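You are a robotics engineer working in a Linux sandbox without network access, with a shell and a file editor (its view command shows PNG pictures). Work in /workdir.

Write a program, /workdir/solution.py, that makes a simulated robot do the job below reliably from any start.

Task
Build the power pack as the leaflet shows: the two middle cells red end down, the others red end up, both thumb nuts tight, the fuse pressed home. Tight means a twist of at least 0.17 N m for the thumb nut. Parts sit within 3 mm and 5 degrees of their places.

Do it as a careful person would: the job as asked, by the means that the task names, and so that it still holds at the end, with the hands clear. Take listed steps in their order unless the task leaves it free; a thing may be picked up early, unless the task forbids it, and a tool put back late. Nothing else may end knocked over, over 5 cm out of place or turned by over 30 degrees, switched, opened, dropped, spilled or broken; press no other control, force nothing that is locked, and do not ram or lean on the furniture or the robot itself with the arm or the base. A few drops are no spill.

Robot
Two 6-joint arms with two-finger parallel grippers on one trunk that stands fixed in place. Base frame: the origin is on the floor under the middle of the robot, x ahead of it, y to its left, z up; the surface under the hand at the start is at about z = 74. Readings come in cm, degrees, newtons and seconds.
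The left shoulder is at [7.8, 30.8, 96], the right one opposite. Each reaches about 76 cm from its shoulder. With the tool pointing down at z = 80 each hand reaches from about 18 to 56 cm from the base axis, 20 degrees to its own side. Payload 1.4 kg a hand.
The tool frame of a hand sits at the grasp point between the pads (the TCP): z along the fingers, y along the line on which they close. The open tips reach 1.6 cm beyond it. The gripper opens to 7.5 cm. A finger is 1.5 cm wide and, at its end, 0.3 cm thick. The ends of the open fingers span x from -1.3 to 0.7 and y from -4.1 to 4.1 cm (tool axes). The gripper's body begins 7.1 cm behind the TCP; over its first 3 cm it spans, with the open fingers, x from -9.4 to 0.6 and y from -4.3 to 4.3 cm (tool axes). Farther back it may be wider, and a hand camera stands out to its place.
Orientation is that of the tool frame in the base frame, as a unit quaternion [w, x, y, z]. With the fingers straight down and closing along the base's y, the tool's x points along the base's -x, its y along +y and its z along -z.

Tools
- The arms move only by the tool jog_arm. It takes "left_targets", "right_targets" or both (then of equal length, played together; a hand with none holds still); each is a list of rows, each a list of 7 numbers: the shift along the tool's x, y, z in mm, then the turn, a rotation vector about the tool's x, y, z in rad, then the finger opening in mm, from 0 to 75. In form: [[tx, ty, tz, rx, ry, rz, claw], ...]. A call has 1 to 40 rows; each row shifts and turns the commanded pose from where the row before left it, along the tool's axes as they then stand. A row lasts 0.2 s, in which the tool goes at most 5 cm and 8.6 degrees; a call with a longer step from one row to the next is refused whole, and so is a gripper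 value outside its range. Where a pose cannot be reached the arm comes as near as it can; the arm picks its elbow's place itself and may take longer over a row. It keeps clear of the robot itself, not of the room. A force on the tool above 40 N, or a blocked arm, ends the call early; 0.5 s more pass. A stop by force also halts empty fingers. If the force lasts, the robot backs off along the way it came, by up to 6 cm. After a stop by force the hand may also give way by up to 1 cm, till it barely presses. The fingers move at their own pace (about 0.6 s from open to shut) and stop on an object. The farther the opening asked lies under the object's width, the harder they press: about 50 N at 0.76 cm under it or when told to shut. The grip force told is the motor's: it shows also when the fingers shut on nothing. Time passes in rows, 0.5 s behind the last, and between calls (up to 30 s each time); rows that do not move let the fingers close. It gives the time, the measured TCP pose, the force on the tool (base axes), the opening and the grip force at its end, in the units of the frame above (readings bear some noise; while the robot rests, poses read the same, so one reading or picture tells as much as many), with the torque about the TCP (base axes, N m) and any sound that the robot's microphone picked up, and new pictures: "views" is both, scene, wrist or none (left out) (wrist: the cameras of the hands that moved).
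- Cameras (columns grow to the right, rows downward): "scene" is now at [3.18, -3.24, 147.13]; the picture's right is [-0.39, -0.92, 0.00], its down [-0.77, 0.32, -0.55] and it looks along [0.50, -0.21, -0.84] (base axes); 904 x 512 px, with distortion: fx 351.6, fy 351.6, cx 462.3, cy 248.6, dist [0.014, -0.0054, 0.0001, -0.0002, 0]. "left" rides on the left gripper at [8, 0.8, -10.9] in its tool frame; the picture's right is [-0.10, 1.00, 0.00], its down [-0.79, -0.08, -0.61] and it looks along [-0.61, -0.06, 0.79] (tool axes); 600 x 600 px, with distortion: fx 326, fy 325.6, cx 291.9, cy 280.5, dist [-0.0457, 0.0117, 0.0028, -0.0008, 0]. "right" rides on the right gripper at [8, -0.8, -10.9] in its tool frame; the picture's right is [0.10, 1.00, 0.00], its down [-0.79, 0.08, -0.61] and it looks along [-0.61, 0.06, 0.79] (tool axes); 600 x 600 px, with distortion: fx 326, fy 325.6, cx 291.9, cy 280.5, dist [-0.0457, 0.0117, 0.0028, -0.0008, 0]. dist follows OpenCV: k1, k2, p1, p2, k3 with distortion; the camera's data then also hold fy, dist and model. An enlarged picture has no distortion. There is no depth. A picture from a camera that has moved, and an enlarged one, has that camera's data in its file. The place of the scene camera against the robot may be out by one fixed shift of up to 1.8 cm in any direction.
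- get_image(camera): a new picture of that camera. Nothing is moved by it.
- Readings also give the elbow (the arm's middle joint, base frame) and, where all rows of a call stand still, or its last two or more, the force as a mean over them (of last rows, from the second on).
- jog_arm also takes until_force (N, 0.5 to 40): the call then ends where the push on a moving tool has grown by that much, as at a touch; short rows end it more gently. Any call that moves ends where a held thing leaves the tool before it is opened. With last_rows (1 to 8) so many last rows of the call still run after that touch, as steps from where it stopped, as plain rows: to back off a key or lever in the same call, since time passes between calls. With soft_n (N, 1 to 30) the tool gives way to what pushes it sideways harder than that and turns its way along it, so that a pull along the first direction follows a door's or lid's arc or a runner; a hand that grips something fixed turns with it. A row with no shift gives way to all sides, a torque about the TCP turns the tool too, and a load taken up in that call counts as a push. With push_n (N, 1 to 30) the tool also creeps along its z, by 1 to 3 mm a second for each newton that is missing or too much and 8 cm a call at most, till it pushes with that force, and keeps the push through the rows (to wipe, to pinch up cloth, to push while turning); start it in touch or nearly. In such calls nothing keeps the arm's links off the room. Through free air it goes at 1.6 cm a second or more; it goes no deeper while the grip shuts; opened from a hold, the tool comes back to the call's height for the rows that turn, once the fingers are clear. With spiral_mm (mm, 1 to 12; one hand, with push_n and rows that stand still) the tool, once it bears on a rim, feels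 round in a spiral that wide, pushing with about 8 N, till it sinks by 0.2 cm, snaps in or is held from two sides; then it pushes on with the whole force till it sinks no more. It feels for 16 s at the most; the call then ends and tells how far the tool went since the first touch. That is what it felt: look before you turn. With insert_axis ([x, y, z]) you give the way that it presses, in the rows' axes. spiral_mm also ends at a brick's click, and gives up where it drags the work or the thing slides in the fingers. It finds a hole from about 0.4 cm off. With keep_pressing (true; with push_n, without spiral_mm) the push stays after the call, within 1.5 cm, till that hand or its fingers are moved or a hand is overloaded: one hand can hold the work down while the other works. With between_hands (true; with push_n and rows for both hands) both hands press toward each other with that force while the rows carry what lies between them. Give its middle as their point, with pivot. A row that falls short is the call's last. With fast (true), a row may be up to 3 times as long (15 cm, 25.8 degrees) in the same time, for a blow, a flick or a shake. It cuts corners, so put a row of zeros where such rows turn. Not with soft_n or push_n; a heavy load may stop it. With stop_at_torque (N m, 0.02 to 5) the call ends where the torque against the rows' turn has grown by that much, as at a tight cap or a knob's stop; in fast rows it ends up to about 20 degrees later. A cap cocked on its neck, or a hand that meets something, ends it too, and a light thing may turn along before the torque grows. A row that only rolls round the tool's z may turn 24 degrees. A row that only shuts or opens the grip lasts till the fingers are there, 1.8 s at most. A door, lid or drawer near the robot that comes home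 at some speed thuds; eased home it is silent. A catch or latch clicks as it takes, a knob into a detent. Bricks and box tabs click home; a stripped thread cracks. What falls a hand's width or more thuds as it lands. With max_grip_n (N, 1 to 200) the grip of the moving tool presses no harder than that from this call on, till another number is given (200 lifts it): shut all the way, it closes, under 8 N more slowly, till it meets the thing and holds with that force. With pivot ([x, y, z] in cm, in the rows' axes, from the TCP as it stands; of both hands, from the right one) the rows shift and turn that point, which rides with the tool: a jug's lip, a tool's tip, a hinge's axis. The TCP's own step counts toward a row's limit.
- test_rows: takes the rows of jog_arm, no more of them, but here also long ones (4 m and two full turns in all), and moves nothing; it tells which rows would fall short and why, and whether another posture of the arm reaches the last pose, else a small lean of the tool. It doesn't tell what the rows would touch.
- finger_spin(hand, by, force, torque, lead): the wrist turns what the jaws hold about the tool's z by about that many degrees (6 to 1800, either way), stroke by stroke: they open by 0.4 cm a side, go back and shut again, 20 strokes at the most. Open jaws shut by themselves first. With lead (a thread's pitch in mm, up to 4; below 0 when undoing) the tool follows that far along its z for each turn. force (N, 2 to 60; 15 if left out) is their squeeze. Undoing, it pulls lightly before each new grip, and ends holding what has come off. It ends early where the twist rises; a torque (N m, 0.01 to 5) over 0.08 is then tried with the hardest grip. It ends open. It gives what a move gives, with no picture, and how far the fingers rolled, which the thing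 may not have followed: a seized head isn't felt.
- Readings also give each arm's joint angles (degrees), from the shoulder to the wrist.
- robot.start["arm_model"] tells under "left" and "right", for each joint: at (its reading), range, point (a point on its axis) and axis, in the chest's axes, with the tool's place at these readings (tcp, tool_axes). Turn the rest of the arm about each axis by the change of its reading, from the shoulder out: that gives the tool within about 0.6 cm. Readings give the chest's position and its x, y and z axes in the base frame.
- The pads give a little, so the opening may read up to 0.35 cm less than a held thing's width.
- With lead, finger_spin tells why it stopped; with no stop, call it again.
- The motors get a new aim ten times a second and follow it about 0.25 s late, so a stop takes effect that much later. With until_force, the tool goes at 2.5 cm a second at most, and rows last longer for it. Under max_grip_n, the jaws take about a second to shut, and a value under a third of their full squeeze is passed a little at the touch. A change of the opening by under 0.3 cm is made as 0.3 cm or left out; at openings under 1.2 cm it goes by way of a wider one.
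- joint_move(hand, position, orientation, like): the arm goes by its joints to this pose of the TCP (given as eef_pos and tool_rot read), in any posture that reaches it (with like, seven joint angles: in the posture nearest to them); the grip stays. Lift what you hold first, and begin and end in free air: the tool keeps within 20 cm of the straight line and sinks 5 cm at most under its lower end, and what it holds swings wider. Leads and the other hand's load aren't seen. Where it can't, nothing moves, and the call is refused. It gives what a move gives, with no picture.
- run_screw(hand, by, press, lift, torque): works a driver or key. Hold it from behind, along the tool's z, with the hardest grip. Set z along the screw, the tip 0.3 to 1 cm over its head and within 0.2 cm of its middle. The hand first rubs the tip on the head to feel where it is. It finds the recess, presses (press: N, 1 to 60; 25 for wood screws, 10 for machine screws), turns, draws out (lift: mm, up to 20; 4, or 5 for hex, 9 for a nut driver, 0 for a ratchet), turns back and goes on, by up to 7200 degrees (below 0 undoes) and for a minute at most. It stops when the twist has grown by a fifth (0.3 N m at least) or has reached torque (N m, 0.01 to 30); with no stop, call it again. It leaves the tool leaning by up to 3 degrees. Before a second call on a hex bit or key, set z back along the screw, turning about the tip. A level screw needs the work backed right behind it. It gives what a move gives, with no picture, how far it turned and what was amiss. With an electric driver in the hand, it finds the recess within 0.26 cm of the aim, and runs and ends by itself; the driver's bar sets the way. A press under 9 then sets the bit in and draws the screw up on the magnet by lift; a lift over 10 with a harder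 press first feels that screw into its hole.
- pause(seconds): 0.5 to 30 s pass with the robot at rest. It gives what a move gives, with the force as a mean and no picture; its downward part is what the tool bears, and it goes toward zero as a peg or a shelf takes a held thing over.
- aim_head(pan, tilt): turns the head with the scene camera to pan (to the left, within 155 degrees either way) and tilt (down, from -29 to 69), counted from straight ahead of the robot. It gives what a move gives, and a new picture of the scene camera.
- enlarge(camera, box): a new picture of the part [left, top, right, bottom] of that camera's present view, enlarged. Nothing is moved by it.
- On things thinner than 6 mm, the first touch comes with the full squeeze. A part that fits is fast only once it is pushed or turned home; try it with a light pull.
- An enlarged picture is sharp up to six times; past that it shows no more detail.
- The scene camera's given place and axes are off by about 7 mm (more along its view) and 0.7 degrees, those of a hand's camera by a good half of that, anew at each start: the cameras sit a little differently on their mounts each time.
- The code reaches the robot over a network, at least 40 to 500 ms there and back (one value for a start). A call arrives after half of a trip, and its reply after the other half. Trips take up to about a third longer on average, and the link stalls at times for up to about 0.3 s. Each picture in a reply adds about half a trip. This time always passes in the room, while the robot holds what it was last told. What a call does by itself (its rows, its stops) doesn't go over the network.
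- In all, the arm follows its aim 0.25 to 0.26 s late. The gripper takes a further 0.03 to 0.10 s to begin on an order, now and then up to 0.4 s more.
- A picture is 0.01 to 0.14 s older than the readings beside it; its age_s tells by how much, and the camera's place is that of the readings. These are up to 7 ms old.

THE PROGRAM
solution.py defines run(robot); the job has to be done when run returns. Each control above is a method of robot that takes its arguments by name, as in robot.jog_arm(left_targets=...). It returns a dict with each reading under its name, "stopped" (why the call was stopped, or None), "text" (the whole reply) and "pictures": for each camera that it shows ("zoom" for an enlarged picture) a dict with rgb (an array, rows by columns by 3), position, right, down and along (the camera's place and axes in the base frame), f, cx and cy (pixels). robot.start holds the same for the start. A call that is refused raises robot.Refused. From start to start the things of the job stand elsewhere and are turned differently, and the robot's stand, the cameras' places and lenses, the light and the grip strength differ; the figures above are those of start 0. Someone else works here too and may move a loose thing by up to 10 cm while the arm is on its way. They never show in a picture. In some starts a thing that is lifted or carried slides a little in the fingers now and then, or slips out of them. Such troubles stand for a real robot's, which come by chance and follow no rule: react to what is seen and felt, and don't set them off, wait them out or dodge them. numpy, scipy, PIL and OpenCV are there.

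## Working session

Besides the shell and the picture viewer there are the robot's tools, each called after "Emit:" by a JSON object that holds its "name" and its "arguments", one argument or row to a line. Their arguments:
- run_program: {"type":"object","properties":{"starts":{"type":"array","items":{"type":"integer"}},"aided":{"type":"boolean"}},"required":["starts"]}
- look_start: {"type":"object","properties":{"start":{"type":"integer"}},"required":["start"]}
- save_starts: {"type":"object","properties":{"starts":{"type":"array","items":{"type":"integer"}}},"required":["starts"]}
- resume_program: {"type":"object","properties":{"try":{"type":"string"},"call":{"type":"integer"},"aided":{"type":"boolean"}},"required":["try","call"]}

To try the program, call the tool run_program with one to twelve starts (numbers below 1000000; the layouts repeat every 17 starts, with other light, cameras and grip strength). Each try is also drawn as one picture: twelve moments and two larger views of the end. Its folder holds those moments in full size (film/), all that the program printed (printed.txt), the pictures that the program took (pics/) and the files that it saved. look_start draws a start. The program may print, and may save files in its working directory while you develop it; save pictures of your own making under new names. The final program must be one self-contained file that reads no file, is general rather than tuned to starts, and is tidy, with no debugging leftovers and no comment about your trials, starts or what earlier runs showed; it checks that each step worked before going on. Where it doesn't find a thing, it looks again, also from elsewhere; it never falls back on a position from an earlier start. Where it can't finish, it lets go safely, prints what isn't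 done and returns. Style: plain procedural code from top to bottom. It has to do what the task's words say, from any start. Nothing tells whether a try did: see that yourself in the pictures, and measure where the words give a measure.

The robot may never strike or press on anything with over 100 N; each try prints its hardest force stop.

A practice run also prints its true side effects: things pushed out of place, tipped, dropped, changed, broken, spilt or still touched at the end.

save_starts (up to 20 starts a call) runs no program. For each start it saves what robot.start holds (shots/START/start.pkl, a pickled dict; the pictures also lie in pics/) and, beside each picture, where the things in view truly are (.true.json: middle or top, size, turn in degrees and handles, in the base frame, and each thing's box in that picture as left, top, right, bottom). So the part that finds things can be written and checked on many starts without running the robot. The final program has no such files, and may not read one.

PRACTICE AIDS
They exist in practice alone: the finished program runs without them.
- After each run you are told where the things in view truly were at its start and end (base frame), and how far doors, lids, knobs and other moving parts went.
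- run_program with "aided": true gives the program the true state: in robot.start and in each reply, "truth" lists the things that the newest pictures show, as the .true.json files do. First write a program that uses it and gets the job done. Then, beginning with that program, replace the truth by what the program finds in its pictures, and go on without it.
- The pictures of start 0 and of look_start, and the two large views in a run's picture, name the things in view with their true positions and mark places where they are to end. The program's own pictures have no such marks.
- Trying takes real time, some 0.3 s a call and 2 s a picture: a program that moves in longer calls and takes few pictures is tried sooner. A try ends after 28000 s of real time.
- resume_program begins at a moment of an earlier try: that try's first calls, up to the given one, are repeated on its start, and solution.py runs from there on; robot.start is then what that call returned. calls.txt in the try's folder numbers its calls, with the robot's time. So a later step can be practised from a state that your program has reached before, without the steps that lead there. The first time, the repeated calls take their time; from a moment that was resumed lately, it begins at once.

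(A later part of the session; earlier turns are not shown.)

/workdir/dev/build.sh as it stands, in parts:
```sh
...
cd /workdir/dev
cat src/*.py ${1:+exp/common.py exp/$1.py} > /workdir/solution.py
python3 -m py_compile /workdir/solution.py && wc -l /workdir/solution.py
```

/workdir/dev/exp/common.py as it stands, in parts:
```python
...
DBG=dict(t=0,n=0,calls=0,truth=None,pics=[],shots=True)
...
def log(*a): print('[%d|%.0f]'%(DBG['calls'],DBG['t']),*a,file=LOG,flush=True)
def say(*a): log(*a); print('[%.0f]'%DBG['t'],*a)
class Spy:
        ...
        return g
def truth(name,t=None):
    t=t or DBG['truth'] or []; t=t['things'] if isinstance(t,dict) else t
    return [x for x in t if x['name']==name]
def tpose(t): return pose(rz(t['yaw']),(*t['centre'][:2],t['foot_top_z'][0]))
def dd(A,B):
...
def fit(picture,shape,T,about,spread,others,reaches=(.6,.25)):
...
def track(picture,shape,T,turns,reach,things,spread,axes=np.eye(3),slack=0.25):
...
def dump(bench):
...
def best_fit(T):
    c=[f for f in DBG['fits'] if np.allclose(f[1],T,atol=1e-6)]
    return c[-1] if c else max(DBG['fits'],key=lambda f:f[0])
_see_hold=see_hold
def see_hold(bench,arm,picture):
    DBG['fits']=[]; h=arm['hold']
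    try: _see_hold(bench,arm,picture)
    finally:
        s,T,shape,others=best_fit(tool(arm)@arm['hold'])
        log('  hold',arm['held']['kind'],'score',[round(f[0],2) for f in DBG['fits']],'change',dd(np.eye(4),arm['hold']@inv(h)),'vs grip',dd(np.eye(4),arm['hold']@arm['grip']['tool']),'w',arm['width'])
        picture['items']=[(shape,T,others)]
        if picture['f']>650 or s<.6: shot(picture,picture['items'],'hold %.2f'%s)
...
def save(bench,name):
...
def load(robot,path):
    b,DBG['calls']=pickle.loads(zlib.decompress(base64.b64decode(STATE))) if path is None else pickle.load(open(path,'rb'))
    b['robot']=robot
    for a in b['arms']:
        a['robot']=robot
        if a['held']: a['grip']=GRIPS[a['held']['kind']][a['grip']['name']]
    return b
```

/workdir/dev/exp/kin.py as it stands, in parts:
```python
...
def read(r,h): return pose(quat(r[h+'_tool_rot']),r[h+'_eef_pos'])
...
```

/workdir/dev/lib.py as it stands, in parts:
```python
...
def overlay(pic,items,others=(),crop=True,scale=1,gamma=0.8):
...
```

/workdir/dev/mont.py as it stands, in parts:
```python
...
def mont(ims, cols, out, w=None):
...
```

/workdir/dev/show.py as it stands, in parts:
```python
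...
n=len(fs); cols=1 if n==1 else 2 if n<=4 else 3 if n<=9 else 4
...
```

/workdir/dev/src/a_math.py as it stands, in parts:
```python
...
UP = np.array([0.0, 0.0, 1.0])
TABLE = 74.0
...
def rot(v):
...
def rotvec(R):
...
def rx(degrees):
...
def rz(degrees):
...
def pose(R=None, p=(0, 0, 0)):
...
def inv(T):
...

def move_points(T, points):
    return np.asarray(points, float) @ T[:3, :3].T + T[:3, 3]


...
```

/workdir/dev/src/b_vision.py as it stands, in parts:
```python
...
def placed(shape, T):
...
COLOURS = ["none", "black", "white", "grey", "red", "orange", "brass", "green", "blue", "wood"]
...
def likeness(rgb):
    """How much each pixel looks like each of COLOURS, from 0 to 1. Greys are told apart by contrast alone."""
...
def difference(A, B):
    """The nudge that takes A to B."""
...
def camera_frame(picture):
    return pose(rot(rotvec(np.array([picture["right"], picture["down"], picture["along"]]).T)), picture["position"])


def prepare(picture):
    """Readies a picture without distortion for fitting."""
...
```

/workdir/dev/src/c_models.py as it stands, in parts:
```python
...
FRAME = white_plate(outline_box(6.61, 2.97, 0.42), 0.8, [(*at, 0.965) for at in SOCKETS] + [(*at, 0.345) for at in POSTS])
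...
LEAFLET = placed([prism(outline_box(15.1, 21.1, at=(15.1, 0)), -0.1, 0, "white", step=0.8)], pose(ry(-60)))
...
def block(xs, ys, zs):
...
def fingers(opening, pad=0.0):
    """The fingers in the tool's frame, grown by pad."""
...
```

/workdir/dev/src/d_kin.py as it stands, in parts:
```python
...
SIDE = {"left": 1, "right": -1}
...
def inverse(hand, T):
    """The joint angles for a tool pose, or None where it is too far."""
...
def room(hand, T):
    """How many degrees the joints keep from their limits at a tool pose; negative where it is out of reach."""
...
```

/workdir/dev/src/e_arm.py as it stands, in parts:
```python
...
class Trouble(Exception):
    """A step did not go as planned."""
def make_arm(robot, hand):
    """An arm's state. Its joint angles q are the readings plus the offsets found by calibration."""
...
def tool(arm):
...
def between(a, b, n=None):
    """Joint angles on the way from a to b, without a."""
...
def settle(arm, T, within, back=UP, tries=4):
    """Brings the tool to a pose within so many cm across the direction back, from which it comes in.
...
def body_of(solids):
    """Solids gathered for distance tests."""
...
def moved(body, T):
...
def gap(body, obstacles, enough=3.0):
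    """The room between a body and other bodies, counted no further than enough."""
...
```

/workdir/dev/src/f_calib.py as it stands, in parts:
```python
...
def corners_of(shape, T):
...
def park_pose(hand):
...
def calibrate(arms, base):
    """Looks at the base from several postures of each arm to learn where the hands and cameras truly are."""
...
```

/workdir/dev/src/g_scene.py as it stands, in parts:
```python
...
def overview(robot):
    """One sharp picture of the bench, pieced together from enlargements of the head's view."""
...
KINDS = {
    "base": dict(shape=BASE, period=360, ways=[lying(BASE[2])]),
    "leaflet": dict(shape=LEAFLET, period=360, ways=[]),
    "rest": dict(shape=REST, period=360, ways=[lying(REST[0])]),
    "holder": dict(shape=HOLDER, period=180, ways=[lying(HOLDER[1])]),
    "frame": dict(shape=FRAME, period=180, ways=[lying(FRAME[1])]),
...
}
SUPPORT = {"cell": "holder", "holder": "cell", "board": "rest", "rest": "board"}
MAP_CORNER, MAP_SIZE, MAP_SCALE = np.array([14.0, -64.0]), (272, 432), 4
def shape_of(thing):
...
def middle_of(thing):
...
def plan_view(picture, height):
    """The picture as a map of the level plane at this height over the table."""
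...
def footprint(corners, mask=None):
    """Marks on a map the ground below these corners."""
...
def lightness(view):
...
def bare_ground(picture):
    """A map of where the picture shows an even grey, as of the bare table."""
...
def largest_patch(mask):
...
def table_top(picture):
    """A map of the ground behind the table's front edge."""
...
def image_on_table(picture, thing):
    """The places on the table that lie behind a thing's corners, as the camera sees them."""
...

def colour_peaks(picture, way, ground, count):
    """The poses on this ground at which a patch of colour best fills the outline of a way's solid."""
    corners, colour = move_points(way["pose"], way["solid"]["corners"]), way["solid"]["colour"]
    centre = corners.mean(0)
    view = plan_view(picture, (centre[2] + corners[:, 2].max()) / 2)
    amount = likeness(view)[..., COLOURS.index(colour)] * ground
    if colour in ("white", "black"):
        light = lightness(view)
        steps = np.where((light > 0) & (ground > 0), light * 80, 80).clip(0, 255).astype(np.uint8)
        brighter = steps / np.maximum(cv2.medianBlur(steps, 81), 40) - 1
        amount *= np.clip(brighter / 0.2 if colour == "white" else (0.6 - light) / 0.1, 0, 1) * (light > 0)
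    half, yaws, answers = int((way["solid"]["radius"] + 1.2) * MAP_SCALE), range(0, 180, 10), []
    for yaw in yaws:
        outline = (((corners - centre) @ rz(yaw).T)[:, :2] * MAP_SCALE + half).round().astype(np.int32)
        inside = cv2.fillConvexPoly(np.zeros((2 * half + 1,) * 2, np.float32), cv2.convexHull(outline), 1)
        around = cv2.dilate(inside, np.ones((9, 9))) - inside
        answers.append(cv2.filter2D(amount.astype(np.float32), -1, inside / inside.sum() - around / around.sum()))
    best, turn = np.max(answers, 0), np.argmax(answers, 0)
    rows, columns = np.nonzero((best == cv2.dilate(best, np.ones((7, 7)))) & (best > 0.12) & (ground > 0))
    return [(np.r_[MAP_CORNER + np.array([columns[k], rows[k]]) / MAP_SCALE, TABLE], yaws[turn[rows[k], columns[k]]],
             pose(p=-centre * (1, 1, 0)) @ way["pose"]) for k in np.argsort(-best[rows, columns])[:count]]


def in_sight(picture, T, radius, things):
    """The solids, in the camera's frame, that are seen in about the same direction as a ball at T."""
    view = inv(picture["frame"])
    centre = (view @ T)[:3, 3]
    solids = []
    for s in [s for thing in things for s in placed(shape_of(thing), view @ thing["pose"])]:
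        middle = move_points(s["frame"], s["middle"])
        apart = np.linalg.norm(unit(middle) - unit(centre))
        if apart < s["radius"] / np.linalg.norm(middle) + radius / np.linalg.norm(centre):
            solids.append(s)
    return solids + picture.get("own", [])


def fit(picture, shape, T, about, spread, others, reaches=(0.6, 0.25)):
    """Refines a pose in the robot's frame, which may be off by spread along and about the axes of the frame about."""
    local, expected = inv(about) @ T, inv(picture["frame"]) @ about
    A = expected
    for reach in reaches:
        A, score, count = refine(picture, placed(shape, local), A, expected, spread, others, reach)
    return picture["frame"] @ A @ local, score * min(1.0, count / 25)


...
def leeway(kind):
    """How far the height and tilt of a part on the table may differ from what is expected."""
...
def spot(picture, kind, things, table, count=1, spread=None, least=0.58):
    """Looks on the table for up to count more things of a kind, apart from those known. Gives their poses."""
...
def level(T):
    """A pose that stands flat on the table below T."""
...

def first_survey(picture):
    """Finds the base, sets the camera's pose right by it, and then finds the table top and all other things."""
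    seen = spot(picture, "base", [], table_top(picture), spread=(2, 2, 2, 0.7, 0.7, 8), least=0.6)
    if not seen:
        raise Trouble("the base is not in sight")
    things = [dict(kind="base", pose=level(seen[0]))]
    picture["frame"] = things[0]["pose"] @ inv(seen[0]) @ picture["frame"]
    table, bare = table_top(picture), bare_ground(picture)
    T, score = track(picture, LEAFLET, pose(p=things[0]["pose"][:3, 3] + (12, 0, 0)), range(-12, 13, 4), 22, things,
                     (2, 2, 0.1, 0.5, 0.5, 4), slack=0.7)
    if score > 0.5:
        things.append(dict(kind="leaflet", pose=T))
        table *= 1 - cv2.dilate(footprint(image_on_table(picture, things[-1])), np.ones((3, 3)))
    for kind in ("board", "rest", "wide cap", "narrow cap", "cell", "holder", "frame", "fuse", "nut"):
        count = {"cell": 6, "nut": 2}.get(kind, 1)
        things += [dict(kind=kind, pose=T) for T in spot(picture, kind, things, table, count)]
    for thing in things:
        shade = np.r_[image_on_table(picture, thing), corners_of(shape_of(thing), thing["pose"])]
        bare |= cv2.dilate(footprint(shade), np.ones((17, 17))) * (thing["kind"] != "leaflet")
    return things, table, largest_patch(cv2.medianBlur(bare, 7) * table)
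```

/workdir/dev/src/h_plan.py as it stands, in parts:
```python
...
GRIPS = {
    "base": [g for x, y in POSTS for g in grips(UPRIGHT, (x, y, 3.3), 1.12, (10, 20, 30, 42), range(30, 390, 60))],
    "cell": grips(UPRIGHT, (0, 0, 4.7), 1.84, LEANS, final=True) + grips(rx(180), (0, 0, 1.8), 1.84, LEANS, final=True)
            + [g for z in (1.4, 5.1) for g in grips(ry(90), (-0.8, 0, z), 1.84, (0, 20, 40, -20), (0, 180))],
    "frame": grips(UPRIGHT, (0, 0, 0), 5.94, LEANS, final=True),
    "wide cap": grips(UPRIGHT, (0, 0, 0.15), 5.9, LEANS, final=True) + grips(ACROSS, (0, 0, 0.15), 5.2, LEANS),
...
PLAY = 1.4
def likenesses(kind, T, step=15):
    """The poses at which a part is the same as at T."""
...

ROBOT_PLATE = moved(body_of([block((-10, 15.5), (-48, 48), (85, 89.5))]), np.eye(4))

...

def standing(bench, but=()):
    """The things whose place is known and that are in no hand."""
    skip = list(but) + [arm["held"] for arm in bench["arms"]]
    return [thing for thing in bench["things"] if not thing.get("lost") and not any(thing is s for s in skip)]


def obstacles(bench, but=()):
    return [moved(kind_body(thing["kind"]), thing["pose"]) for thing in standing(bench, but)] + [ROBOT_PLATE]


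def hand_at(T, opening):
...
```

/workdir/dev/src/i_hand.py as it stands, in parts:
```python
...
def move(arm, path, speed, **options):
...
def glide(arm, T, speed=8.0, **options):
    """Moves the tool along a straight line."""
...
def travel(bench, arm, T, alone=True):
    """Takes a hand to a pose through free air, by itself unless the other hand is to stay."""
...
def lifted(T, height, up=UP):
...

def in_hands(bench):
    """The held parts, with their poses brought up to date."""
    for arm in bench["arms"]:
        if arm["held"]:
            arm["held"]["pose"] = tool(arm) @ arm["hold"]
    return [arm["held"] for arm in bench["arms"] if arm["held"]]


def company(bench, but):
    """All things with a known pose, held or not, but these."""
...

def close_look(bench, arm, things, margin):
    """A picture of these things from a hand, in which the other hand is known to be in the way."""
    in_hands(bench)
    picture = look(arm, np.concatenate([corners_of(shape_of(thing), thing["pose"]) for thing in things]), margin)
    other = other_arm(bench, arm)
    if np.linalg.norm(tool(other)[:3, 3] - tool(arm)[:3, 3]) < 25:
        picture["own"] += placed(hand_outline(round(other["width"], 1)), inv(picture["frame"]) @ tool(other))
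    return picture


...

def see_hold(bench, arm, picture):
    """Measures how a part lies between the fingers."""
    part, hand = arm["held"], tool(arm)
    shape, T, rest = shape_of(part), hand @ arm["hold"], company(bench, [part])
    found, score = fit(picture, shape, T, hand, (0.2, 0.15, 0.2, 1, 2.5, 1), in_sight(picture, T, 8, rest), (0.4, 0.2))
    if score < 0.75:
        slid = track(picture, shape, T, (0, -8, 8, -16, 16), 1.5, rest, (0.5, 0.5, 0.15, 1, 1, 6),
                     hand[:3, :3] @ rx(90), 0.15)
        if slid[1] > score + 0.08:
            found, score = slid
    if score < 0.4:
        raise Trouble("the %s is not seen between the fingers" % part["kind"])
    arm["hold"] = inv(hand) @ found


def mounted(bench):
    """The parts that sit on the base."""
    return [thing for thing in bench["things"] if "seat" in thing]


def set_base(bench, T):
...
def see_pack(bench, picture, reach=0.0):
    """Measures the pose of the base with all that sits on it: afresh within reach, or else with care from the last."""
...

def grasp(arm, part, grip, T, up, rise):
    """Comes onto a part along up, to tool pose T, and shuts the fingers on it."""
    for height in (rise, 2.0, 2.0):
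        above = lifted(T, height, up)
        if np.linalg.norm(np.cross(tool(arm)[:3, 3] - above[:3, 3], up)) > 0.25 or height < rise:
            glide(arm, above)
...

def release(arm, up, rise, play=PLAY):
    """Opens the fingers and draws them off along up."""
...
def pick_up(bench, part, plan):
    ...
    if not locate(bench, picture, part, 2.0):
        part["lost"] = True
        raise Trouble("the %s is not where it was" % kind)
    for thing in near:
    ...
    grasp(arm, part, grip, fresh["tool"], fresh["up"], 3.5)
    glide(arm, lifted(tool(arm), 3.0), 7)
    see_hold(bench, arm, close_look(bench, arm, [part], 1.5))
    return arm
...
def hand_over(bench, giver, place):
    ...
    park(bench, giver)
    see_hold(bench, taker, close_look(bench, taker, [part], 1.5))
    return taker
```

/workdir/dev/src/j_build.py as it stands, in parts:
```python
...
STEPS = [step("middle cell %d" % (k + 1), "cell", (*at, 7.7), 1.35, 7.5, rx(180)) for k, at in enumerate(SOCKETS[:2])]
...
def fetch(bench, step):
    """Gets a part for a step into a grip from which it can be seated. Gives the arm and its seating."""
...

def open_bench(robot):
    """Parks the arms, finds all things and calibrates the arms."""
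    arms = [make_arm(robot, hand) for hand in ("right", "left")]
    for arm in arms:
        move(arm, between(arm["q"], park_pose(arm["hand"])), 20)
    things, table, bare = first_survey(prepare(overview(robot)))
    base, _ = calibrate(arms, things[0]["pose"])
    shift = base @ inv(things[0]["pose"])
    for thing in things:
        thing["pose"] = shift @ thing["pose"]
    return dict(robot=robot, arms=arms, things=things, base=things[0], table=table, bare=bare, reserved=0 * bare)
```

View /workdir/dev/a.png

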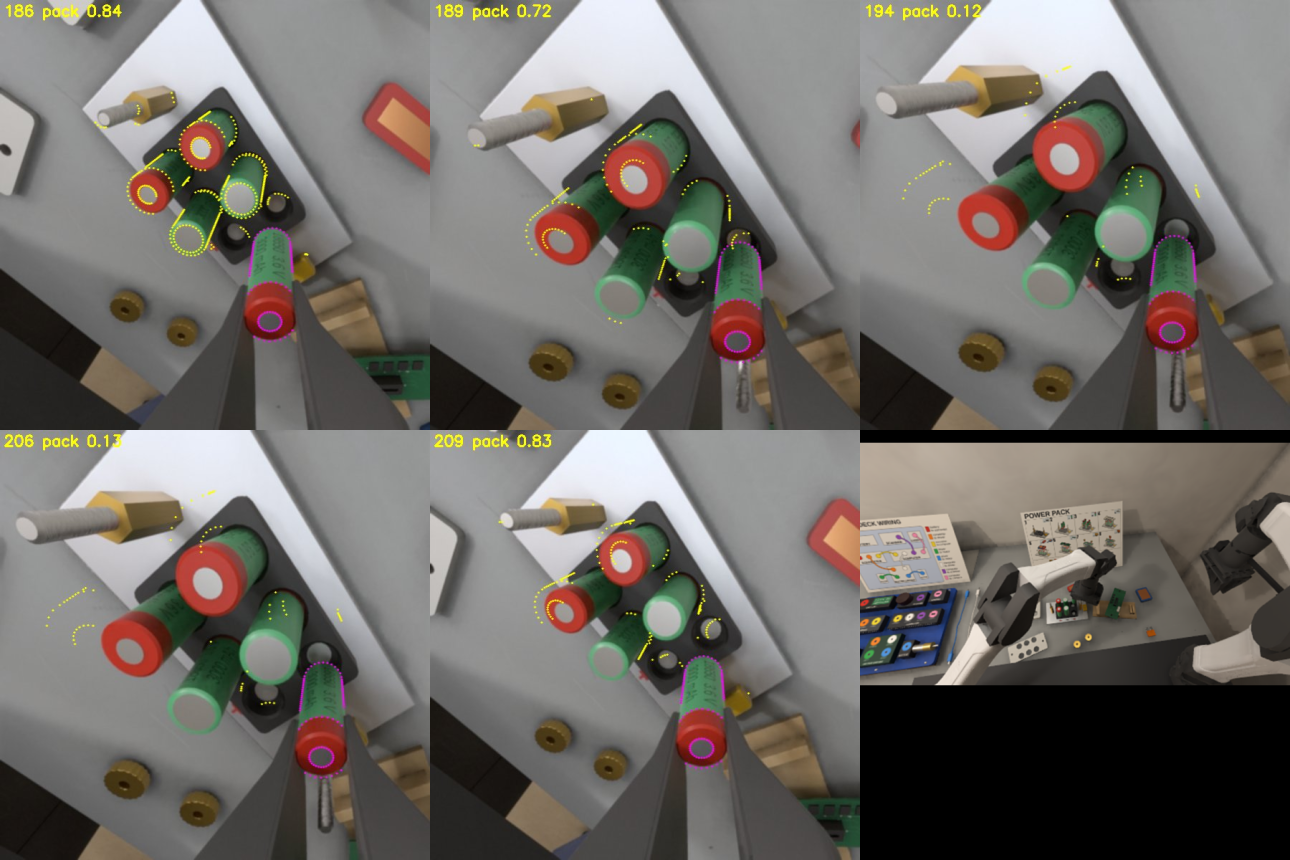

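```bash
cd /workdir/dev
python3 - <<'E'
p='src/a_math.py'; s=open(p).read()
s=s.replace('''def move_points(''','''def rigid(T):
    """A pose freed of rounding errors."""
    return pose(rot(rotvec(T[:3, :3])), T[:3, 3])


def move_points(''')
open(p,'w').write(s)
p='src/g_scene.py'; s=open(p).read()
s=s.replace('return picture["frame"] @ A @ local, score','return rigid(picture["frame"] @ A @ local), score')
open(p,'w').write(s)
p='src/b_vision.py'; s=open(p).read()
s=s.replace('''pose(rot(rotvec(np.array([picture["right"], picture["down"], picture["along"]]).T)), picture["position"])''','''rigid(pose(np.array([picture["right"], picture["down"], picture["along"]]).T, picture["position"]))''')
open(p,'w').write(s)
p='src/i_hand.py'; s=open(p).read()
a=s.index('def see_hold('); b=s.index('def mounted(')
s=s[:a]+'''def see_hold(bench, arm, picture, margin=0.05):
    """Measures how a part lies between the fingers. A new pose must fit better than the last by margin."""
    part, hand = arm["held"], tool(arm)
    shape, T, rest = shape_of(part), hand @ arm["hold"], company(bench, [part])
    others = in_sight(picture, T, 8, rest)
    best = (T, fit(picture, shape, T, hand, (1e-3,) * 6, others, (0.1,))[1] + margin)
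    if best[1] < 1:
        best = max(best, fit(picture, shape, T, hand, (0.2, 0.15, 0.2, 1, 2.5, 1), others, (0.4, 0.2)), key=lambda f: f[1])
    if best[1] < 0.75:
        slid, score = track(picture, shape, T, (0, -8, 8, -16, 16), 1.5, rest, (0.5, 0.5, 0.15, 1, 1, 6),
                            hand[:3, :3] @ rx(90), 0.15)
        best = max(best, (slid, score - 0.08), key=lambda f: f[1])
    if best[1] < 0.4:
        raise Trouble("the %s is not seen between the fingers" % part["kind"])
    arm["hold"] = inv(hand) @ best[0]


'''+s[b:]
s=s.replace('''    glide(arm, lifted(tool(arm), 3.0), 7)
    see_hold(bench, arm, close_look(bench, arm, [part], 1.5))''','''    glide(arm, lifted(tool(arm), 3.0), 7)
    see_hold(bench, arm, close_look(bench, arm, [part], 1.5), -0.05)''')
s=s.replace('''    see_hold(bench, taker, close_look(bench, taker, [part], 1.5))
''','')
s=s.replace('''def grasp(arm, part, grip, T, up, rise):''','''def grasp(arm, part, grip, T, up, rise):''').replace("for height in (rise, 2.0, 2.0):","for height in (rise, 2.0):")
open(p,'w').write(s)
p='exp/common.py'; s=open(p).read()
s=s.replace("def see_hold(bench,arm,picture):","def see_hold(bench,arm,picture,margin=.05):").replace("_see_hold(bench,arm,picture)","_see_hold(bench,arm,picture,margin)")
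s=s.replace("c=[f for f in DBG['fits'] if np.allclose(f[1],T,atol=1e-6)]","c=[f for f in DBG['fits'] if np.allclose(f[1],T,atol=2e-3)]")
s=s.replace("    b['robot']=robot\n","    b['robot']=robot\n    for t in b['things']:\n        t['pose']=rigid(t['pose'])\n        if 'seat' in t: t['seat']=rigid(t['seat'])\n")
open(p,'w').write(s)
E
cat > exp/e11.py <<'E'
def seat0(bench,arm,step,seating,off=(0,0),careful=True,let_go=True,start=True):
    part,base=arm['held'],bench['base']
    local=min(likenesses(step['kind'],step['seat'],5),key=lambda A:np.linalg.norm(difference(base['pose']@A,seating['part'])[3:]))
    aim=lambda h: base['pose']@pose(p=(*off,h))@local@inv(arm['hold'])
    def miss(): 
        P=inv(base['pose'])@tool(arm)@arm['hold']; low=min((0,6.5*(part['kind']=='cell')),key=lambda z:move_points(P,(0,0,z))[2])
        return np.r_[move_points(P,(0,0,low))-move_points(local,(0,0,low)),np.degrees(rotvec(P[:3,:3]@local[:3,:3].T))].round(2)
    def sight(reach=0):
        p=close_look(bench,arm,[part,base],.5+reach); see_hold(bench,arm,p); see_pack(bench,p,reach); log('  miss',miss())
    if start:
        side=0 if step['kind'] not in('frame','board','wide cap') else 8
        T=aim(step['rise'])
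        if side:
            T=max((T@pose(p=(0,s*side,0)) for s in (-1,1)),key=lambda A:room(arm['hand'],A)-.01*A[0,3])
        travel(bench,arm,T); sight(2)
        glide(arm,aim(step['rise']))
    glide(arm,aim(step['entry']+.5)); sight()
    if careful:
        ok=settle(arm,aim(step['entry']+.3),.07); log('  settled',ok,miss())
    m0=miss()
    for h in (step['entry']-.7,-.25):
        h=max(h,-.25)
        glide(arm,aim(h),3,free=False); log('  down',round(h,2),miss(),arm['reply'][arm['hand']+'_force'])
        if miss()[2]>max(h,0)+.45: say('BLOCKED',step['name'],m0,miss()); sight(); glide(arm,aim(step['entry']+1.2)); return False
        if h<=-.25: break
    if not let_go:
        say('IN',step['name'],m0,miss()); glide(arm,aim(step['entry']+1.2)); return True
    sight(); part['seat']=local; set_base(bench,base['pose'])
    release(arm,UP,4.0,1.0)
    p=close_look(bench,arm,[base],1); see_pack(bench,p,1)
    T,sc=track(p,shape_of(part),base['pose']@local,(0,),1,company(bench,[part]),(.5,.5,.4,3,3,5),slack=.15)
    say(step['name'],'seated',m0,round(sc,2),dd(base['pose']@local,T)); return True
def run(robot):
    robot=Spy(robot); bench=load(robot,FROM) if FROM else open_bench(robot); save(bench,'s0')
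    for k,step in list(enumerate(STEPS[:10]))[len(mounted(bench)):]:
        try:
            arm,way=fetch(bench,step); save(bench,'f%d'%k)
            if k==4:
                for i,off in enumerate([(.15,0),(0,.22),(-.3,0),(0,-.38)]): seat0(bench,arm,step,way,off,True,False,i==0)
            for j in range(2):
                if seat0(bench,arm,step,way,careful=k>5,start=j==0 and k!=4): break
            else: dump(bench); return
            save(bench,'s%d'%(k+1))
        except Trouble as e:
            say('TROUBLE',e); dump(bench); return
FROM='/workdir/runs/015_start14/s4.pkl'
E
./build.sh e11; tail -3 ../runs/015_start14/calls.txt; sed -n '176,178p' ../runs/015_start14/calls.txt
```

```text
1677 /workdir/solution.py
251 667.0 s jog_arm
252 667.5 s enlarge
253 670.3 s jog_arm
176 471.8 s jog_arm
177 472.3 s enlarge
178 478.3 s jog_arm
```

Emit:
{"name": "resume_program", "arguments": {
  "try": "015_start14",
  "call": 177
}}

```text
start 14: the program ran to its end; ended at 636 s after 69 calls; force stops 0; side effects: none; picture: runs/016_start14/film.png
truly, at the start (base frame, cm): pack base middle [34.4, -0.1, 78.9], turned -90.0 degrees; cell middle [47.2, 15.1, 77.2], turned -154.0 degrees; cell middle [43.3, 15.0, 77.2], turned -141.0 degrees; cell middle [46.4, 4.1, 77.2], turned 58.0 degrees; cell middle [34.7, 21.7, 77.6], turned -90.0 degrees; cell middle [34.7, 17.1, 77.6], turned -90.0 degrees; cell middle [34.7, 12.5, 77.6], turned -90.0 degrees; spacer frame middle [22.6, 15.0, 74.4], turned -74.0 degrees; wide contact cap middle [37.4, -33.6, 74.6], turned 98.0 degrees; narrow contact cap middle [45.1, -4.2, 74.6], turned -157.0 degrees; protection board middle [34.6, -20.3, 76.2], turned -31.0 degrees; thumb nut middle [21.2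, -2.6, 74.7], turned -70.0 degrees; thumb nut middle [23.1, -7.1, 74.7], turned -83.0 degrees; fuse middle [22.2, -30.8, 74.4], turned -86.0 degrees; board rest middle [32.8, -19.5, 75.0], turned -101.0 degrees; cell holder middle [37.4, 17.1, 74.8], turned -90.0 degrees
truly, at the end (base frame, cm): pack base middle [34.4, -0.1, 78.9], turned -90.0 degrees; cell middle [36.1, 2.6, 78.5], turned 116.0 degrees; cell middle [32.7, 2.6, 78.5], turned 127.0 degrees; cell middle [32.8, -2.7, 78.5], turned 13.0 degrees; cell middle [32.7, 0.0, 78.5], turned -46.0 degrees; cell middle [36.1, -2.7, 78.5], turned 150.0 degrees; cell middle [36.1, 0.0, 78.5], turned 121.0 degrees; spacer frame middle [22.6, 15.0, 74.4], turned -74.0 degrees; wide contact cap middle [37.4, -33.6, 74.6], turned 98.0 degrees; narrow contact cap middle [45.1, -4.2, 74.6], turned -157.0 degrees; protection board middle [34.6, -20.3, 76.2], turned -31.0 degrees; thumb nut middle [21.2, -2.6, 74.7], turned -70.0 degrees; thumb nut middle [23.1, -7.1, 74.7], turned -83.0 degrees; fuse middle [22.2, -30.8, 74.4], turned -86.0 degrees; board rest middle [32.8, -19.5, 75.0], turned -101.0 degrees; cell holder middle [37.4, 17.1, 74.8], turned -90.0 degrees
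[521] IN outer cell 3 [ 0.01 -0.03  1.58 -0.12  0.    0.15] [ 0.14  0.01 -0.16 -0.18  0.1   0.05]
[545] BLOCKED outer cell 3 [-0.23  0.42  1.73 -0.06  0.31  0.33] [-0.11  0.33  0.97  0.26 -0.03  0.16]
[557] BLOCKED outer cell 3 [-0.27  0.04  1.73  0.09 -0.14  0.12] [-0.38  0.08  0.95  0.2  -0.09  0.22]
[579] IN outer cell 3 [ 0.02 -0.34  1.77 -0.07 -0.21  0.05] [ 0.07 -0.07 -0.16  0.49 -0.28  0.15]
[595] outer cell 3 seated [ 0.25 -0.06  1.82  0.17 -0.25 -0.3 ] 0.89 [-0.15  0.03 -0.21  0.21  2.14 -1.39]
[635] outer cell 4 seated [ 0.2   0.13  1.78  0.08  0.02 -0.12] 0.9 [-0.07  0.03 -0.19 -0.06  1.97  0.39]
[635] TROUBLE no frame can be picked up
```

```bash
cd /workdir/runs; awk '/SAVED s6/{f=1} f' $(ls -d 0* | tail -1)/log.txt | cut -c1-150 | head -80
```

```text
[246|635] SAVED s6 call 246
[246|635] TROUBLE no frame can be picked up
[246|635] SAVED end246 call 246
```

```bash
cd /workdir/dev; cat >> lib.py <<'E'
def loadb(run,name):
    b,_=pickle.load(open(sorted(glob.glob('/workdir/runs/%s*/%s.pkl'%(run,name)))[-1],'rb'))
    for a in b['arms']:
        if a['held']: a['grip']=GRIPS[a['held']['kind']][a['grip']['name']]
    return b
E
cat > an22.py <<'E'
from lib import *
bench=loadb('016','end*'); th=bench['things']
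print([(k,t['kind'],t['pose'][:2,3].round(1)) for k,t in enumerate(th)])
for t in th:
    if t['kind']=='frame':
        around=obstacles(bench,[t])
        for g in GRIPS['frame']:
            for A in likenesses('frame',t['pose']):
                for h in SIDE:
                    T=A@g['tool']; b=hand_at(T,g['width']+PLAY); b2=moved(b,pose(p=3.5*UP))
                    if room(h,T)>0: print(g['lean'],h,inverse(h,T).round(),round(b['low'][2],2),[(k,round(gap(b,[o]),1),round(gap(b2,[o]),1)) for k,o in enumerate(around) if min(gap(b,[o]),gap(b2,[o]))<1])
E
python3 an22.py | sed 's/array//g'; grep locate ../runs/01[56]*/log.txt | grep -v " 73\.\| 74\." | head
```

```text
[(0, 'base', ([34.7, -1.6])), (1, 'leaflet', ([ 52.4, -10.2])), (2, 'board', ([ 33.8, -21.8])), (3, 'rest', ([ 32. , -20.8])), (4, 'wide cap', ([ 36. , -35.2])), (5, 'narrow cap', ([45. , -6.1])), (6, 'cell', ([32.9, -4.2])), (7, 'cell', ([36.5,  1.1])), (8, 'cell', ([36.4, -1.6])), (9, 'cell', ([33. , -1.5])), (10, 'cell', ([33.1,  1.2])), (11, 'cell', ([36.3, -4.3])), (12, 'holder', ([38.3, 15.5])), (13, 'fuse', ([ 22.6, -31.7])), (14, 'nut', ([21.3, -3.4])), (15, 'nut', ([22.9, -8. ]))]
```

```bash
cd /workdir/dev; cat >> lib.py <<'E'
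def readpic(f):
    j=json.load(open(f[:-4]+'.json')); j=j.get('camera_data',j)
    return dict(j,rgb=cv2.imread(f)[...,::-1].copy(),f=j.get('f',j.get('fx')))
class Replay:
    def __init__(s,run,k=0):
        fs=sorted(glob.glob(sorted(glob.glob('/workdir/runs/%s*'%run))[-1]+'/pics/*.png')); i=[n for n,f in enumerate(fs) if 'scene' in f and '/000' not in f][k]; s.fs=fs[i:]
    def aim_head(s,**k): return dict(pictures=dict(scene=readpic(s.fs.pop(0))))
    def enlarge(s,**k): return dict(pictures=dict(zoom=readpic(s.fs.pop(0))))
E
cat ../runs/013_start14/pics/005_zoom.json | tr -d ' \n' | cut -c1-400; echo
cat > an23.py <<'E'
from lib import *
ims=[]
for raw in (overview(Replay('013')),pickle.load(open('/workdir/runs/012_start20/ov.pkl','rb'))['pic']):
    p=prepare(raw); th,table,bare=first_survey(p)
    taken=np.zeros(MAP_SIZE[::-1],np.uint8)
    for t in th: footprint(corners_of(shape_of(t),t['pose']),taken)
    way=KINDS['frame']['ways'][0]
    for place,yaw,T in colour_peaks(p,way,table*(1-taken),4):
        T2,s=track(p,FRAME,pose(rz(yaw),place)@T,(-14,-7,0,7,14,76,83,90,97,104),4.5,th,leeway('frame'),slack=.4); print(place,yaw,T2[:3,3],s)
    v=plan_view(p,.8).clip(0,255).astype(np.uint8)[...,::-1].copy(); v[table==0]//=2
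    ims.append(v[130:400,:200].transpose(1,0,2)[::-1,::-1])
    view=inv(p['frame']); ims.append(overlay(p,[(shape_of(t),view@t['pose']) for t in th if t['kind'] in('holder','nut')],crop=True))
mont(ims,2,'a.png',560)
E
python3 an23.py
```

```text
{"position":[4.41,-1.28,147.86],"right":[-0.1405,-0.9901,0.0],"down":[-0.7817,0.1109,-0.6137],"along":[0.6076,-0.0862,-0.7895],"f":974.4,"cx":715.4,"cy":349.1,"age_s":0.036}

[81.75 21.25 74.  ] 0 [77.89 17.94 73.99] 0.18981752392849088
[81.5  21.25 74.  ] 0 [77.88 17.92 73.99] 0.19231806803121762
[25.5 21.  74. ] 0 [22.31 17.62 74.02] 0.5501653781653776
[22.   5.5 74. ] 90 [21.77  8.3  73.99] 0.22273090128663095
[63.   43.75 74.  ] 90 [63.09 42.98 74.08] 0.3507829371074126
[24.5 30.5 74. ] 90 [23.66 29.48 74.  ] 0.19646791779627512
[24.5 33.5 74. ] 90 [23.63 34.36 73.99] 0.2001279747924688
[66.   42.25 74.  ] 20 [62.49 44.6  74.  ] 0.26438965293354927
```

View /workdir/dev/a.png

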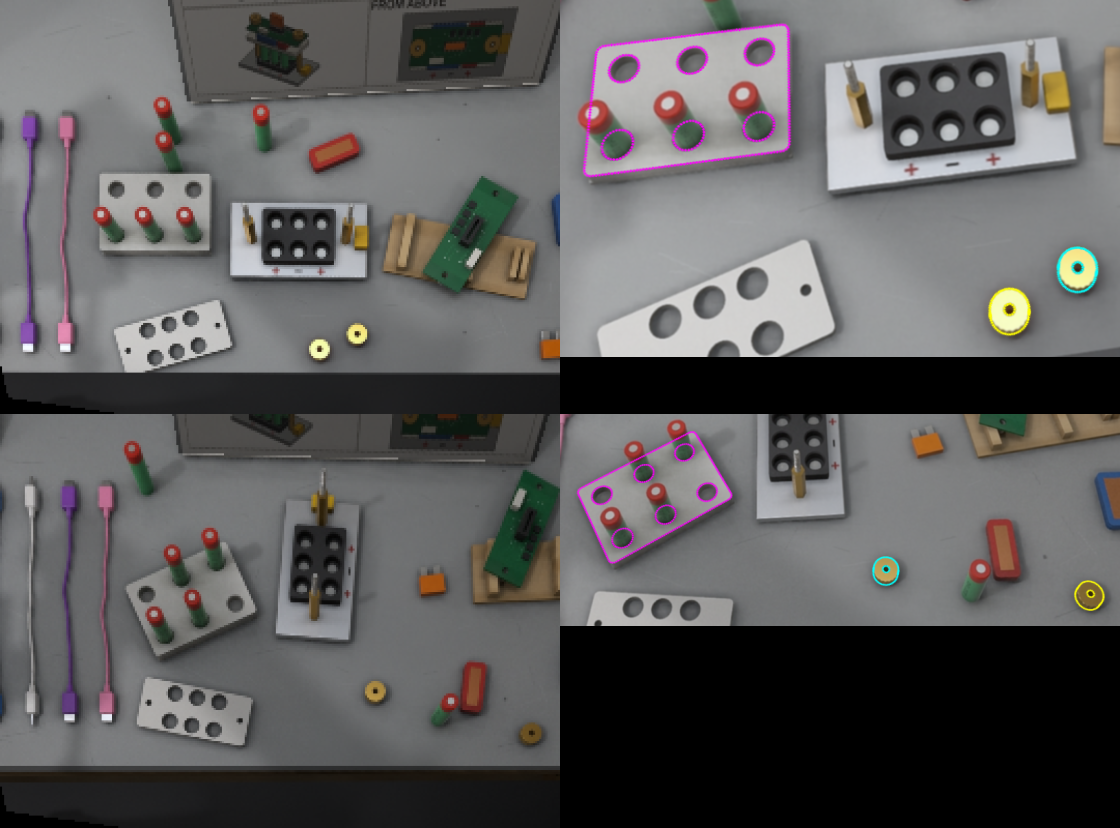

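```bash
cd /workdir/dev; python3 - <<'E'
p='src/g_scene.py'; s=open(p).read()
a=s.index('def colour_peaks('); b=s.index('def in_sight(')
s=s[:a]+'''def colour_peaks(picture, way, ground, count):
    """The poses on this ground at which a patch of colour best fills the outline of a way's solid."""
    solid = way["solid"]
    corners, colour = move_points(way["pose"], solid["corners"]), solid["colour"]
    centre = corners.mean(0)
    view = plan_view(picture, (centre[2] + corners[:, 2].max()) / 2)
    amount, light = likeness(view)[..., COLOURS.index(colour)] * ground, lightness(view)
    known = np.ones_like(light)
    if colour == "black":
        amount *= np.clip((0.6 - light) / 0.1, 0, 1) * (light > 0)
    if colour == "white":
        known = (amount * (light > 0.45)).astype(np.float32)
        amount = np.log(light + 0.01) / 0.3

    def mean_under(kernel):
        share = cv2.filter2D(known, -1, kernel / kernel.sum())
        return cv2.filter2D((amount * known).astype(np.float32), -1, kernel / kernel.sum()) / np.maximum(share, 0.01), share

    half, yaws, answers = int((solid["radius"] + 1.2) * MAP_SCALE), range(0, 180, 10), []
    for yaw in yaws:
        outline = (((corners - centre) @ rz(yaw).T)[:, :2] * MAP_SCALE + half).round().astype(np.int32)
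        inside = cv2.fillConvexPoly(np.zeros((2 * half + 1,) * 2, np.float32), cv2.convexHull(outline), 1)
        around = cv2.dilate(inside, np.ones((9, 9)))
        for x, y, r in solid["holes"] if colour == "white" else ():
            cv2.circle(inside, (rz(yaw)[:2, :2] @ (x, y) * MAP_SCALE + half).round().astype(int).tolist(), int(r * MAP_SCALE), 0, -1)
        (within, seen), (beyond, seen_around) = mean_under(inside), mean_under(around - inside)
        answers.append((within - beyond) * seen * seen_around)
    best, turn = np.max(answers, 0), np.argmax(answers, 0)
    rows, columns = np.nonzero((best == cv2.dilate(best, np.ones((7, 7)))) & (best > 0.12) & (ground > 0))
    return [(np.r_[MAP_CORNER + np.array([columns[k], rows[k]]) / MAP_SCALE, TABLE], yaws[turn[rows[k], columns[k]]],
             pose(p=-centre * (1, 1, 0)) @ way["pose"]) for k in np.argsort(-best[rows, columns])[:count]]


'''+s[b:]
open(p,'w').write(s)
E
cat > an16.py <<'E'
from lib import *
NAME={'base':'pack base','cell':'cell','frame':'spacer frame','wide cap':'wide contact cap','narrow cap':'narrow contact cap','board':'protection board','nut':'thumb nut','fuse':'fuse','holder':'cell holder','rest':'board rest'}
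fs=sorted(glob.glob(sys.argv[1])); ims=[]; S=[]
_track=track
def track(*a,**k):
    r=_track(*a,**k); S.append((a[1],r[1],r[0])); return r
for f in fs:
    d=pickle.load(open(f,'rb')); p=prepare(d['pic']); S.clear(); t0=time.time()
    th,table,bare=first_survey(p); t1=time.time()-t0
    sc=lambda t:max([s for sh,s,T in S if sh is shape_of(t) and np.allclose(T,t['pose'])]+[0])
    false=[(k,round(s,2)) for k in KINDS for sh,s,T in S if sh is KINDS[k]['shape'] and s>.45 and k!='base' and not any(t['kind']==k and np.linalg.norm(middle_of(t)-middle_of(dict(kind=k,pose=T)))<2 for t in th)]
    out=[]
    B=[t for t in d['truth'] if t['name']=='pack base']
    if B:
      B=B[0]; X=pose(rz(B['yaw']),(*B['centre'][:2],74))@inv(th[0]['pose'])
      for t in d['truth']:
        c=[np.linalg.norm((move_points(X,middle_of(x))-t['centre'])[:2]) for x in th if NAME.get(x['kind'])==t['name']]
        if t['name'] in NAME.values() and min(c+[9])>.6: out.append((t['name'],round(min(c+[9]),1)))
    print(f.split('/')[-2],'%.1fs'%t1,len(th),'low',[(t['kind'],round(sc(t),2)) for t in th[1:] if sc(t)<.72],'false',false,'off',out)
    view=inv(p['frame']); ims.append(overlay(p,[(shape_of(t),view@t['pose']) for t in th],crop=False)[300:1150,:1500])
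mont(ims[:int(sys.argv[2])],2,'a.png',1000)
E
python3 - <<'E'
from lib import *
pickle.dump(dict(pic=overview(Replay('013')),truth=[]),open('/workdir/runs/013_start14/ov.pkl','wb'))
E
python3 an16.py '/workdir/runs/01[123]*/ov.pkl' 2
```

```text
011_start0 9.8s 17 low [('leaflet', 0), ('board', 0), ('rest', 0), ('wide cap', 0), ('narrow cap', 0), ('cell', 0), ('cell', 0), ('cell', 0), ('cell', 0), ('cell', 0), ('cell', 0), ('holder', 0), ('frame', 0), ('fuse', 0), ('nut', 0), ('nut', 0)] false [] off []
011_start1 10.3s 17 low [('leaflet', 0), ('board', 0), ('rest', 0), ('wide cap', 0), ('narrow cap', 0), ('cell', 0), ('cell', 0), ('cell', 0), ('cell', 0), ('cell', 0), ('cell', 0), ('holder', 0), ('frame', 0), ('fuse', 0), ('nut', 0), ('nut', 0)] false [] off []
012_start19 10.5s 17 low [('leaflet', 0), ('board', 0), ('rest', 0), ('wide cap', 0), ('narrow cap', 0), ('cell', 0), ('cell', 0), ('cell', 0), ('cell', 0), ('cell', 0), ('cell', 0), ('holder', 0), ('frame', 0), ('fuse', 0), ('nut', 0), ('nut', 0)] false [] off []
012_start20 10.3s 17 low [('leaflet', 0), ('board', 0), ('rest', 0), ('wide cap', 0), ('narrow cap', 0), ('cell', 0), ('cell', 0), ('cell', 0), ('cell', 0), ('cell', 0), ('cell', 0), ('holder', 0), ('frame', 0), ('fuse', 0), ('nut', 0), ('nut', 0)] false [] off []
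012_start21 9.6s 17 low [('leaflet', 0), ('board', 0), ('rest', 0), ('wide cap', 0), ('narrow cap', 0), ('cell', 0), ('cell', 0), ('cell', 0), ('cell', 0), ('cell', 0), ('cell', 0), ('holder', 0), ('frame', 0), ('fuse', 0), ('nut', 0), ('nut', 0)] false [] off []
012_start23 9.4s 17 low [('leaflet', 0), ('board', 0), ('rest', 0), ('wide cap', 0), ('narrow cap', 0), ('cell', 0), ('cell', 0), ('cell', 0), ('cell', 0), ('cell', 0), ('cell', 0), ('holder', 0), ('frame', 0), ('fuse', 0), ('nut', 0), ('nut', 0)] false [] off []
012_start24 10.1s 17 low [('leaflet', 0), ('board', 0), ('rest', 0), ('wide cap', 0), ('narrow cap', 0), ('cell', 0), ('cell', 0), ('cell', 0), ('cell', 0), ('cell', 0), ('cell', 0), ('holder', 0), ('frame', 0), ('fuse', 0), ('nut', 0), ('nut', 0)] false [] off []
012_start26 13.5s 17 low [('leaflet', 0), ('board', 0), ('rest', 0), ('wide cap', 0), ('narrow cap', 0), ('cell', 0), ('cell', 0), ('cell', 0), ('cell', 0), ('cell', 0), ('cell', 0), ('holder', 0), ('frame', 0), ('fuse', 0), ('nut', 0), ('nut', 0)] false [] off []
013_start14 10.3s 17 low [('leaflet', 0), ('board', 0), ('rest', 0), ('wide cap', 0), ('narrow cap', 0), ('cell', 0), ('cell', 0), ('cell', 0), ('cell', 0), ('cell', 0), ('cell', 0), ('holder', 0), ('frame', 0), ('fuse', 0), ('nut', 0), ('nut', 0)] false [] off []
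```

```bash
cd /workdir/dev; python3 - <<'E'
p='src/g_scene.py'; s=open(p).read()
a=s.index('def first_survey(')
s=s[:a]+'''def chart_bench(bench, picture):
    """Finds the leaflet, the table top and all things on it, and notes where the table is bare."""
    things, table = bench["things"], table_top(picture)
    T, score = track(picture, LEAFLET, pose(p=things[0]["pose"][:3, 3] + (12, 0, 0)), range(-12, 13, 4), 22, things,
                     (2, 2, 0.1, 0.5, 0.5, 4), slack=0.7)
    if score > 0.5:
        things.append(dict(kind="leaflet", pose=T))
        table *= 1 - cv2.dilate(footprint(image_on_table(picture, things[-1])), np.ones((3, 3)))
    bench["table"] = table
    find_missing(bench, picture, COUNTS)
    bare = bare_ground(picture)
    for thing in things:
        shade = np.r_[image_on_table(picture, thing), corners_of(shape_of(thing), thing["pose"])]
        bare |= cv2.dilate(footprint(shade), np.ones((17, 17))) * (thing["kind"] != "leaflet")
    bench["bare"] = largest_patch(cv2.medianBlur(bare, 7) * table)


def find_missing(bench, picture, kinds):
    """Looks in a picture for the things of these kinds that are not known yet."""
    for kind in kinds:
        missing = COUNTS[kind] - sum(thing["kind"] == kind for thing in bench["things"])
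        if missing:
            found = spot(picture, kind, bench["things"], bench["table"], missing)
            bench["things"] += [dict(kind=kind, pose=T) for T in found]
'''
s=s.replace('''SUPPORT = {''','''COUNTS = {"board": 1, "rest": 1, "wide cap": 1, "narrow cap": 1, "cell": 6, "holder": 1, "frame": 1, "fuse": 1, "nut": 2}
SUPPORT = {''')
s=s.replace('return solids + picture.get("own", [])','return solids + placed(ROBOT_PLATE, view) + picture.get("own", [])')
open(p,'w').write(s)
p='src/c_models.py'; s=open(p).read()
s+='ROBOT_PLATE = [block((-10, 15.5), (-48, 48), (85, 89))]\n'
open(p,'w').write(s)
p='src/h_plan.py'; s=open(p).read()
s=s.replace('ROBOT_PLATE = moved(body_of([block((-10, 15.5), (-48, 48), (85, 89.5))]), np.eye(4))','ROBOT_BODY = moved(body_of(ROBOT_PLATE), np.eye(4))').replace('+ [ROBOT_PLATE]','+ [ROBOT_BODY]')
s=s.replace('''    """The things whose place is known and that are in no hand."""
    skip = list(but) + [arm["held"] for arm in bench["arms"]]
    return [thing for thing in bench["things"] if not thing.get("lost") and not any(thing is s for s in skip)]''','''    """The known things that are in no hand, but these."""
    return without(bench["things"], list(but) + [arm["held"] for arm in bench["arms"]])''')
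s=s.replace('''def standing(''','''def without(things, skip):
    return [thing for thing in things if not any(thing is other for other in skip)]


def standing(''')
open(p,'w').write(s)
p='src/i_hand.py'; s=open(p).read()
a=s.index('def in_hands('); b=s.index('def close_look(')
s=s[:a]+'''def company(bench, but=()):
    """All known things but these, with the poses of the held ones brought up to date."""
    for arm in bench["arms"]:
        if arm["held"]:
            arm["held"]["pose"] = tool(arm) @ arm["hold"]
    return without(bench["things"], but)


def forget(bench, thing):
    bench["things"] = without(bench["things"], [thing])


'''+s[b:]
s=s.replace("    in_hands(bench)\n","    company(bench)\n")
s=s.replace('''        part["lost"] = True
''','''        forget(bench, part)
''')
open(p,'w').write(s)
p='src/j_build.py'; s=open(p).read()
a=s.index('def open_bench(')
s=s[:a]+'''def open_bench(robot):
    """Parks the arms, calibrates them and the head's camera by the base, and finds all things."""
    arms = [make_arm(robot, hand) for hand in ("right", "left")]
    for arm in arms:
        move(arm, between(arm["q"], park_pose(arm["hand"])), 20)
    picture = prepare(overview(robot))
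    seen = spot(picture, "base", [], table_top(picture), spread=(2, 2, 2, 0.7, 0.7, 8), least=0.6)
    if not seen:
        raise Trouble("the base is not in sight")
    base = dict(kind="base", pose=calibrate(arms, level(seen[0]))[0])
    bench = dict(robot=robot, arms=arms, base=base, things=[base], head_error=base["pose"] @ inv(seen[0]),
                 reserved=np.zeros(MAP_SIZE[::-1], np.uint8))
    chart_bench(bench, dict(picture, frame=bench["head_error"] @ picture["frame"]))
    return bench
'''
open(p,'w').write(s)
p='exp/e11.py'; s=open(p).read()
s=s.replace("""            if k==4:
                for i,off in enumerate([(.15,0),(0,.22),(-.3,0),(0,-.38)]): seat0(bench,arm,step,way,off,True,False,i==0)
""","").replace(" and k!=4","").replace("FROM='/workdir/runs/015_start14/s4.pkl'","FROM=None")
open(p,'w').write(s)
p='exp/common.py'; s=open(p).read()
s+='''_overview=overview
def overview(robot):
    p=_overview(robot); pickle.dump(dict(pic=dict(p,rgb=p['rgb'].round().astype(np.uint8)),truth=truth(None,all=True)),open('ov%d.pkl'%DBG['calls'],'wb')); return p
'''
s=s.replace("def truth(name,t=None):","def truth(name,t=None,all=False):").replace("if x['name']==name]","if all or x['name']==name]")
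open(p,'w').write(s)
E
./build.sh e11
```

```text
1699 /workdir/solution.py
```

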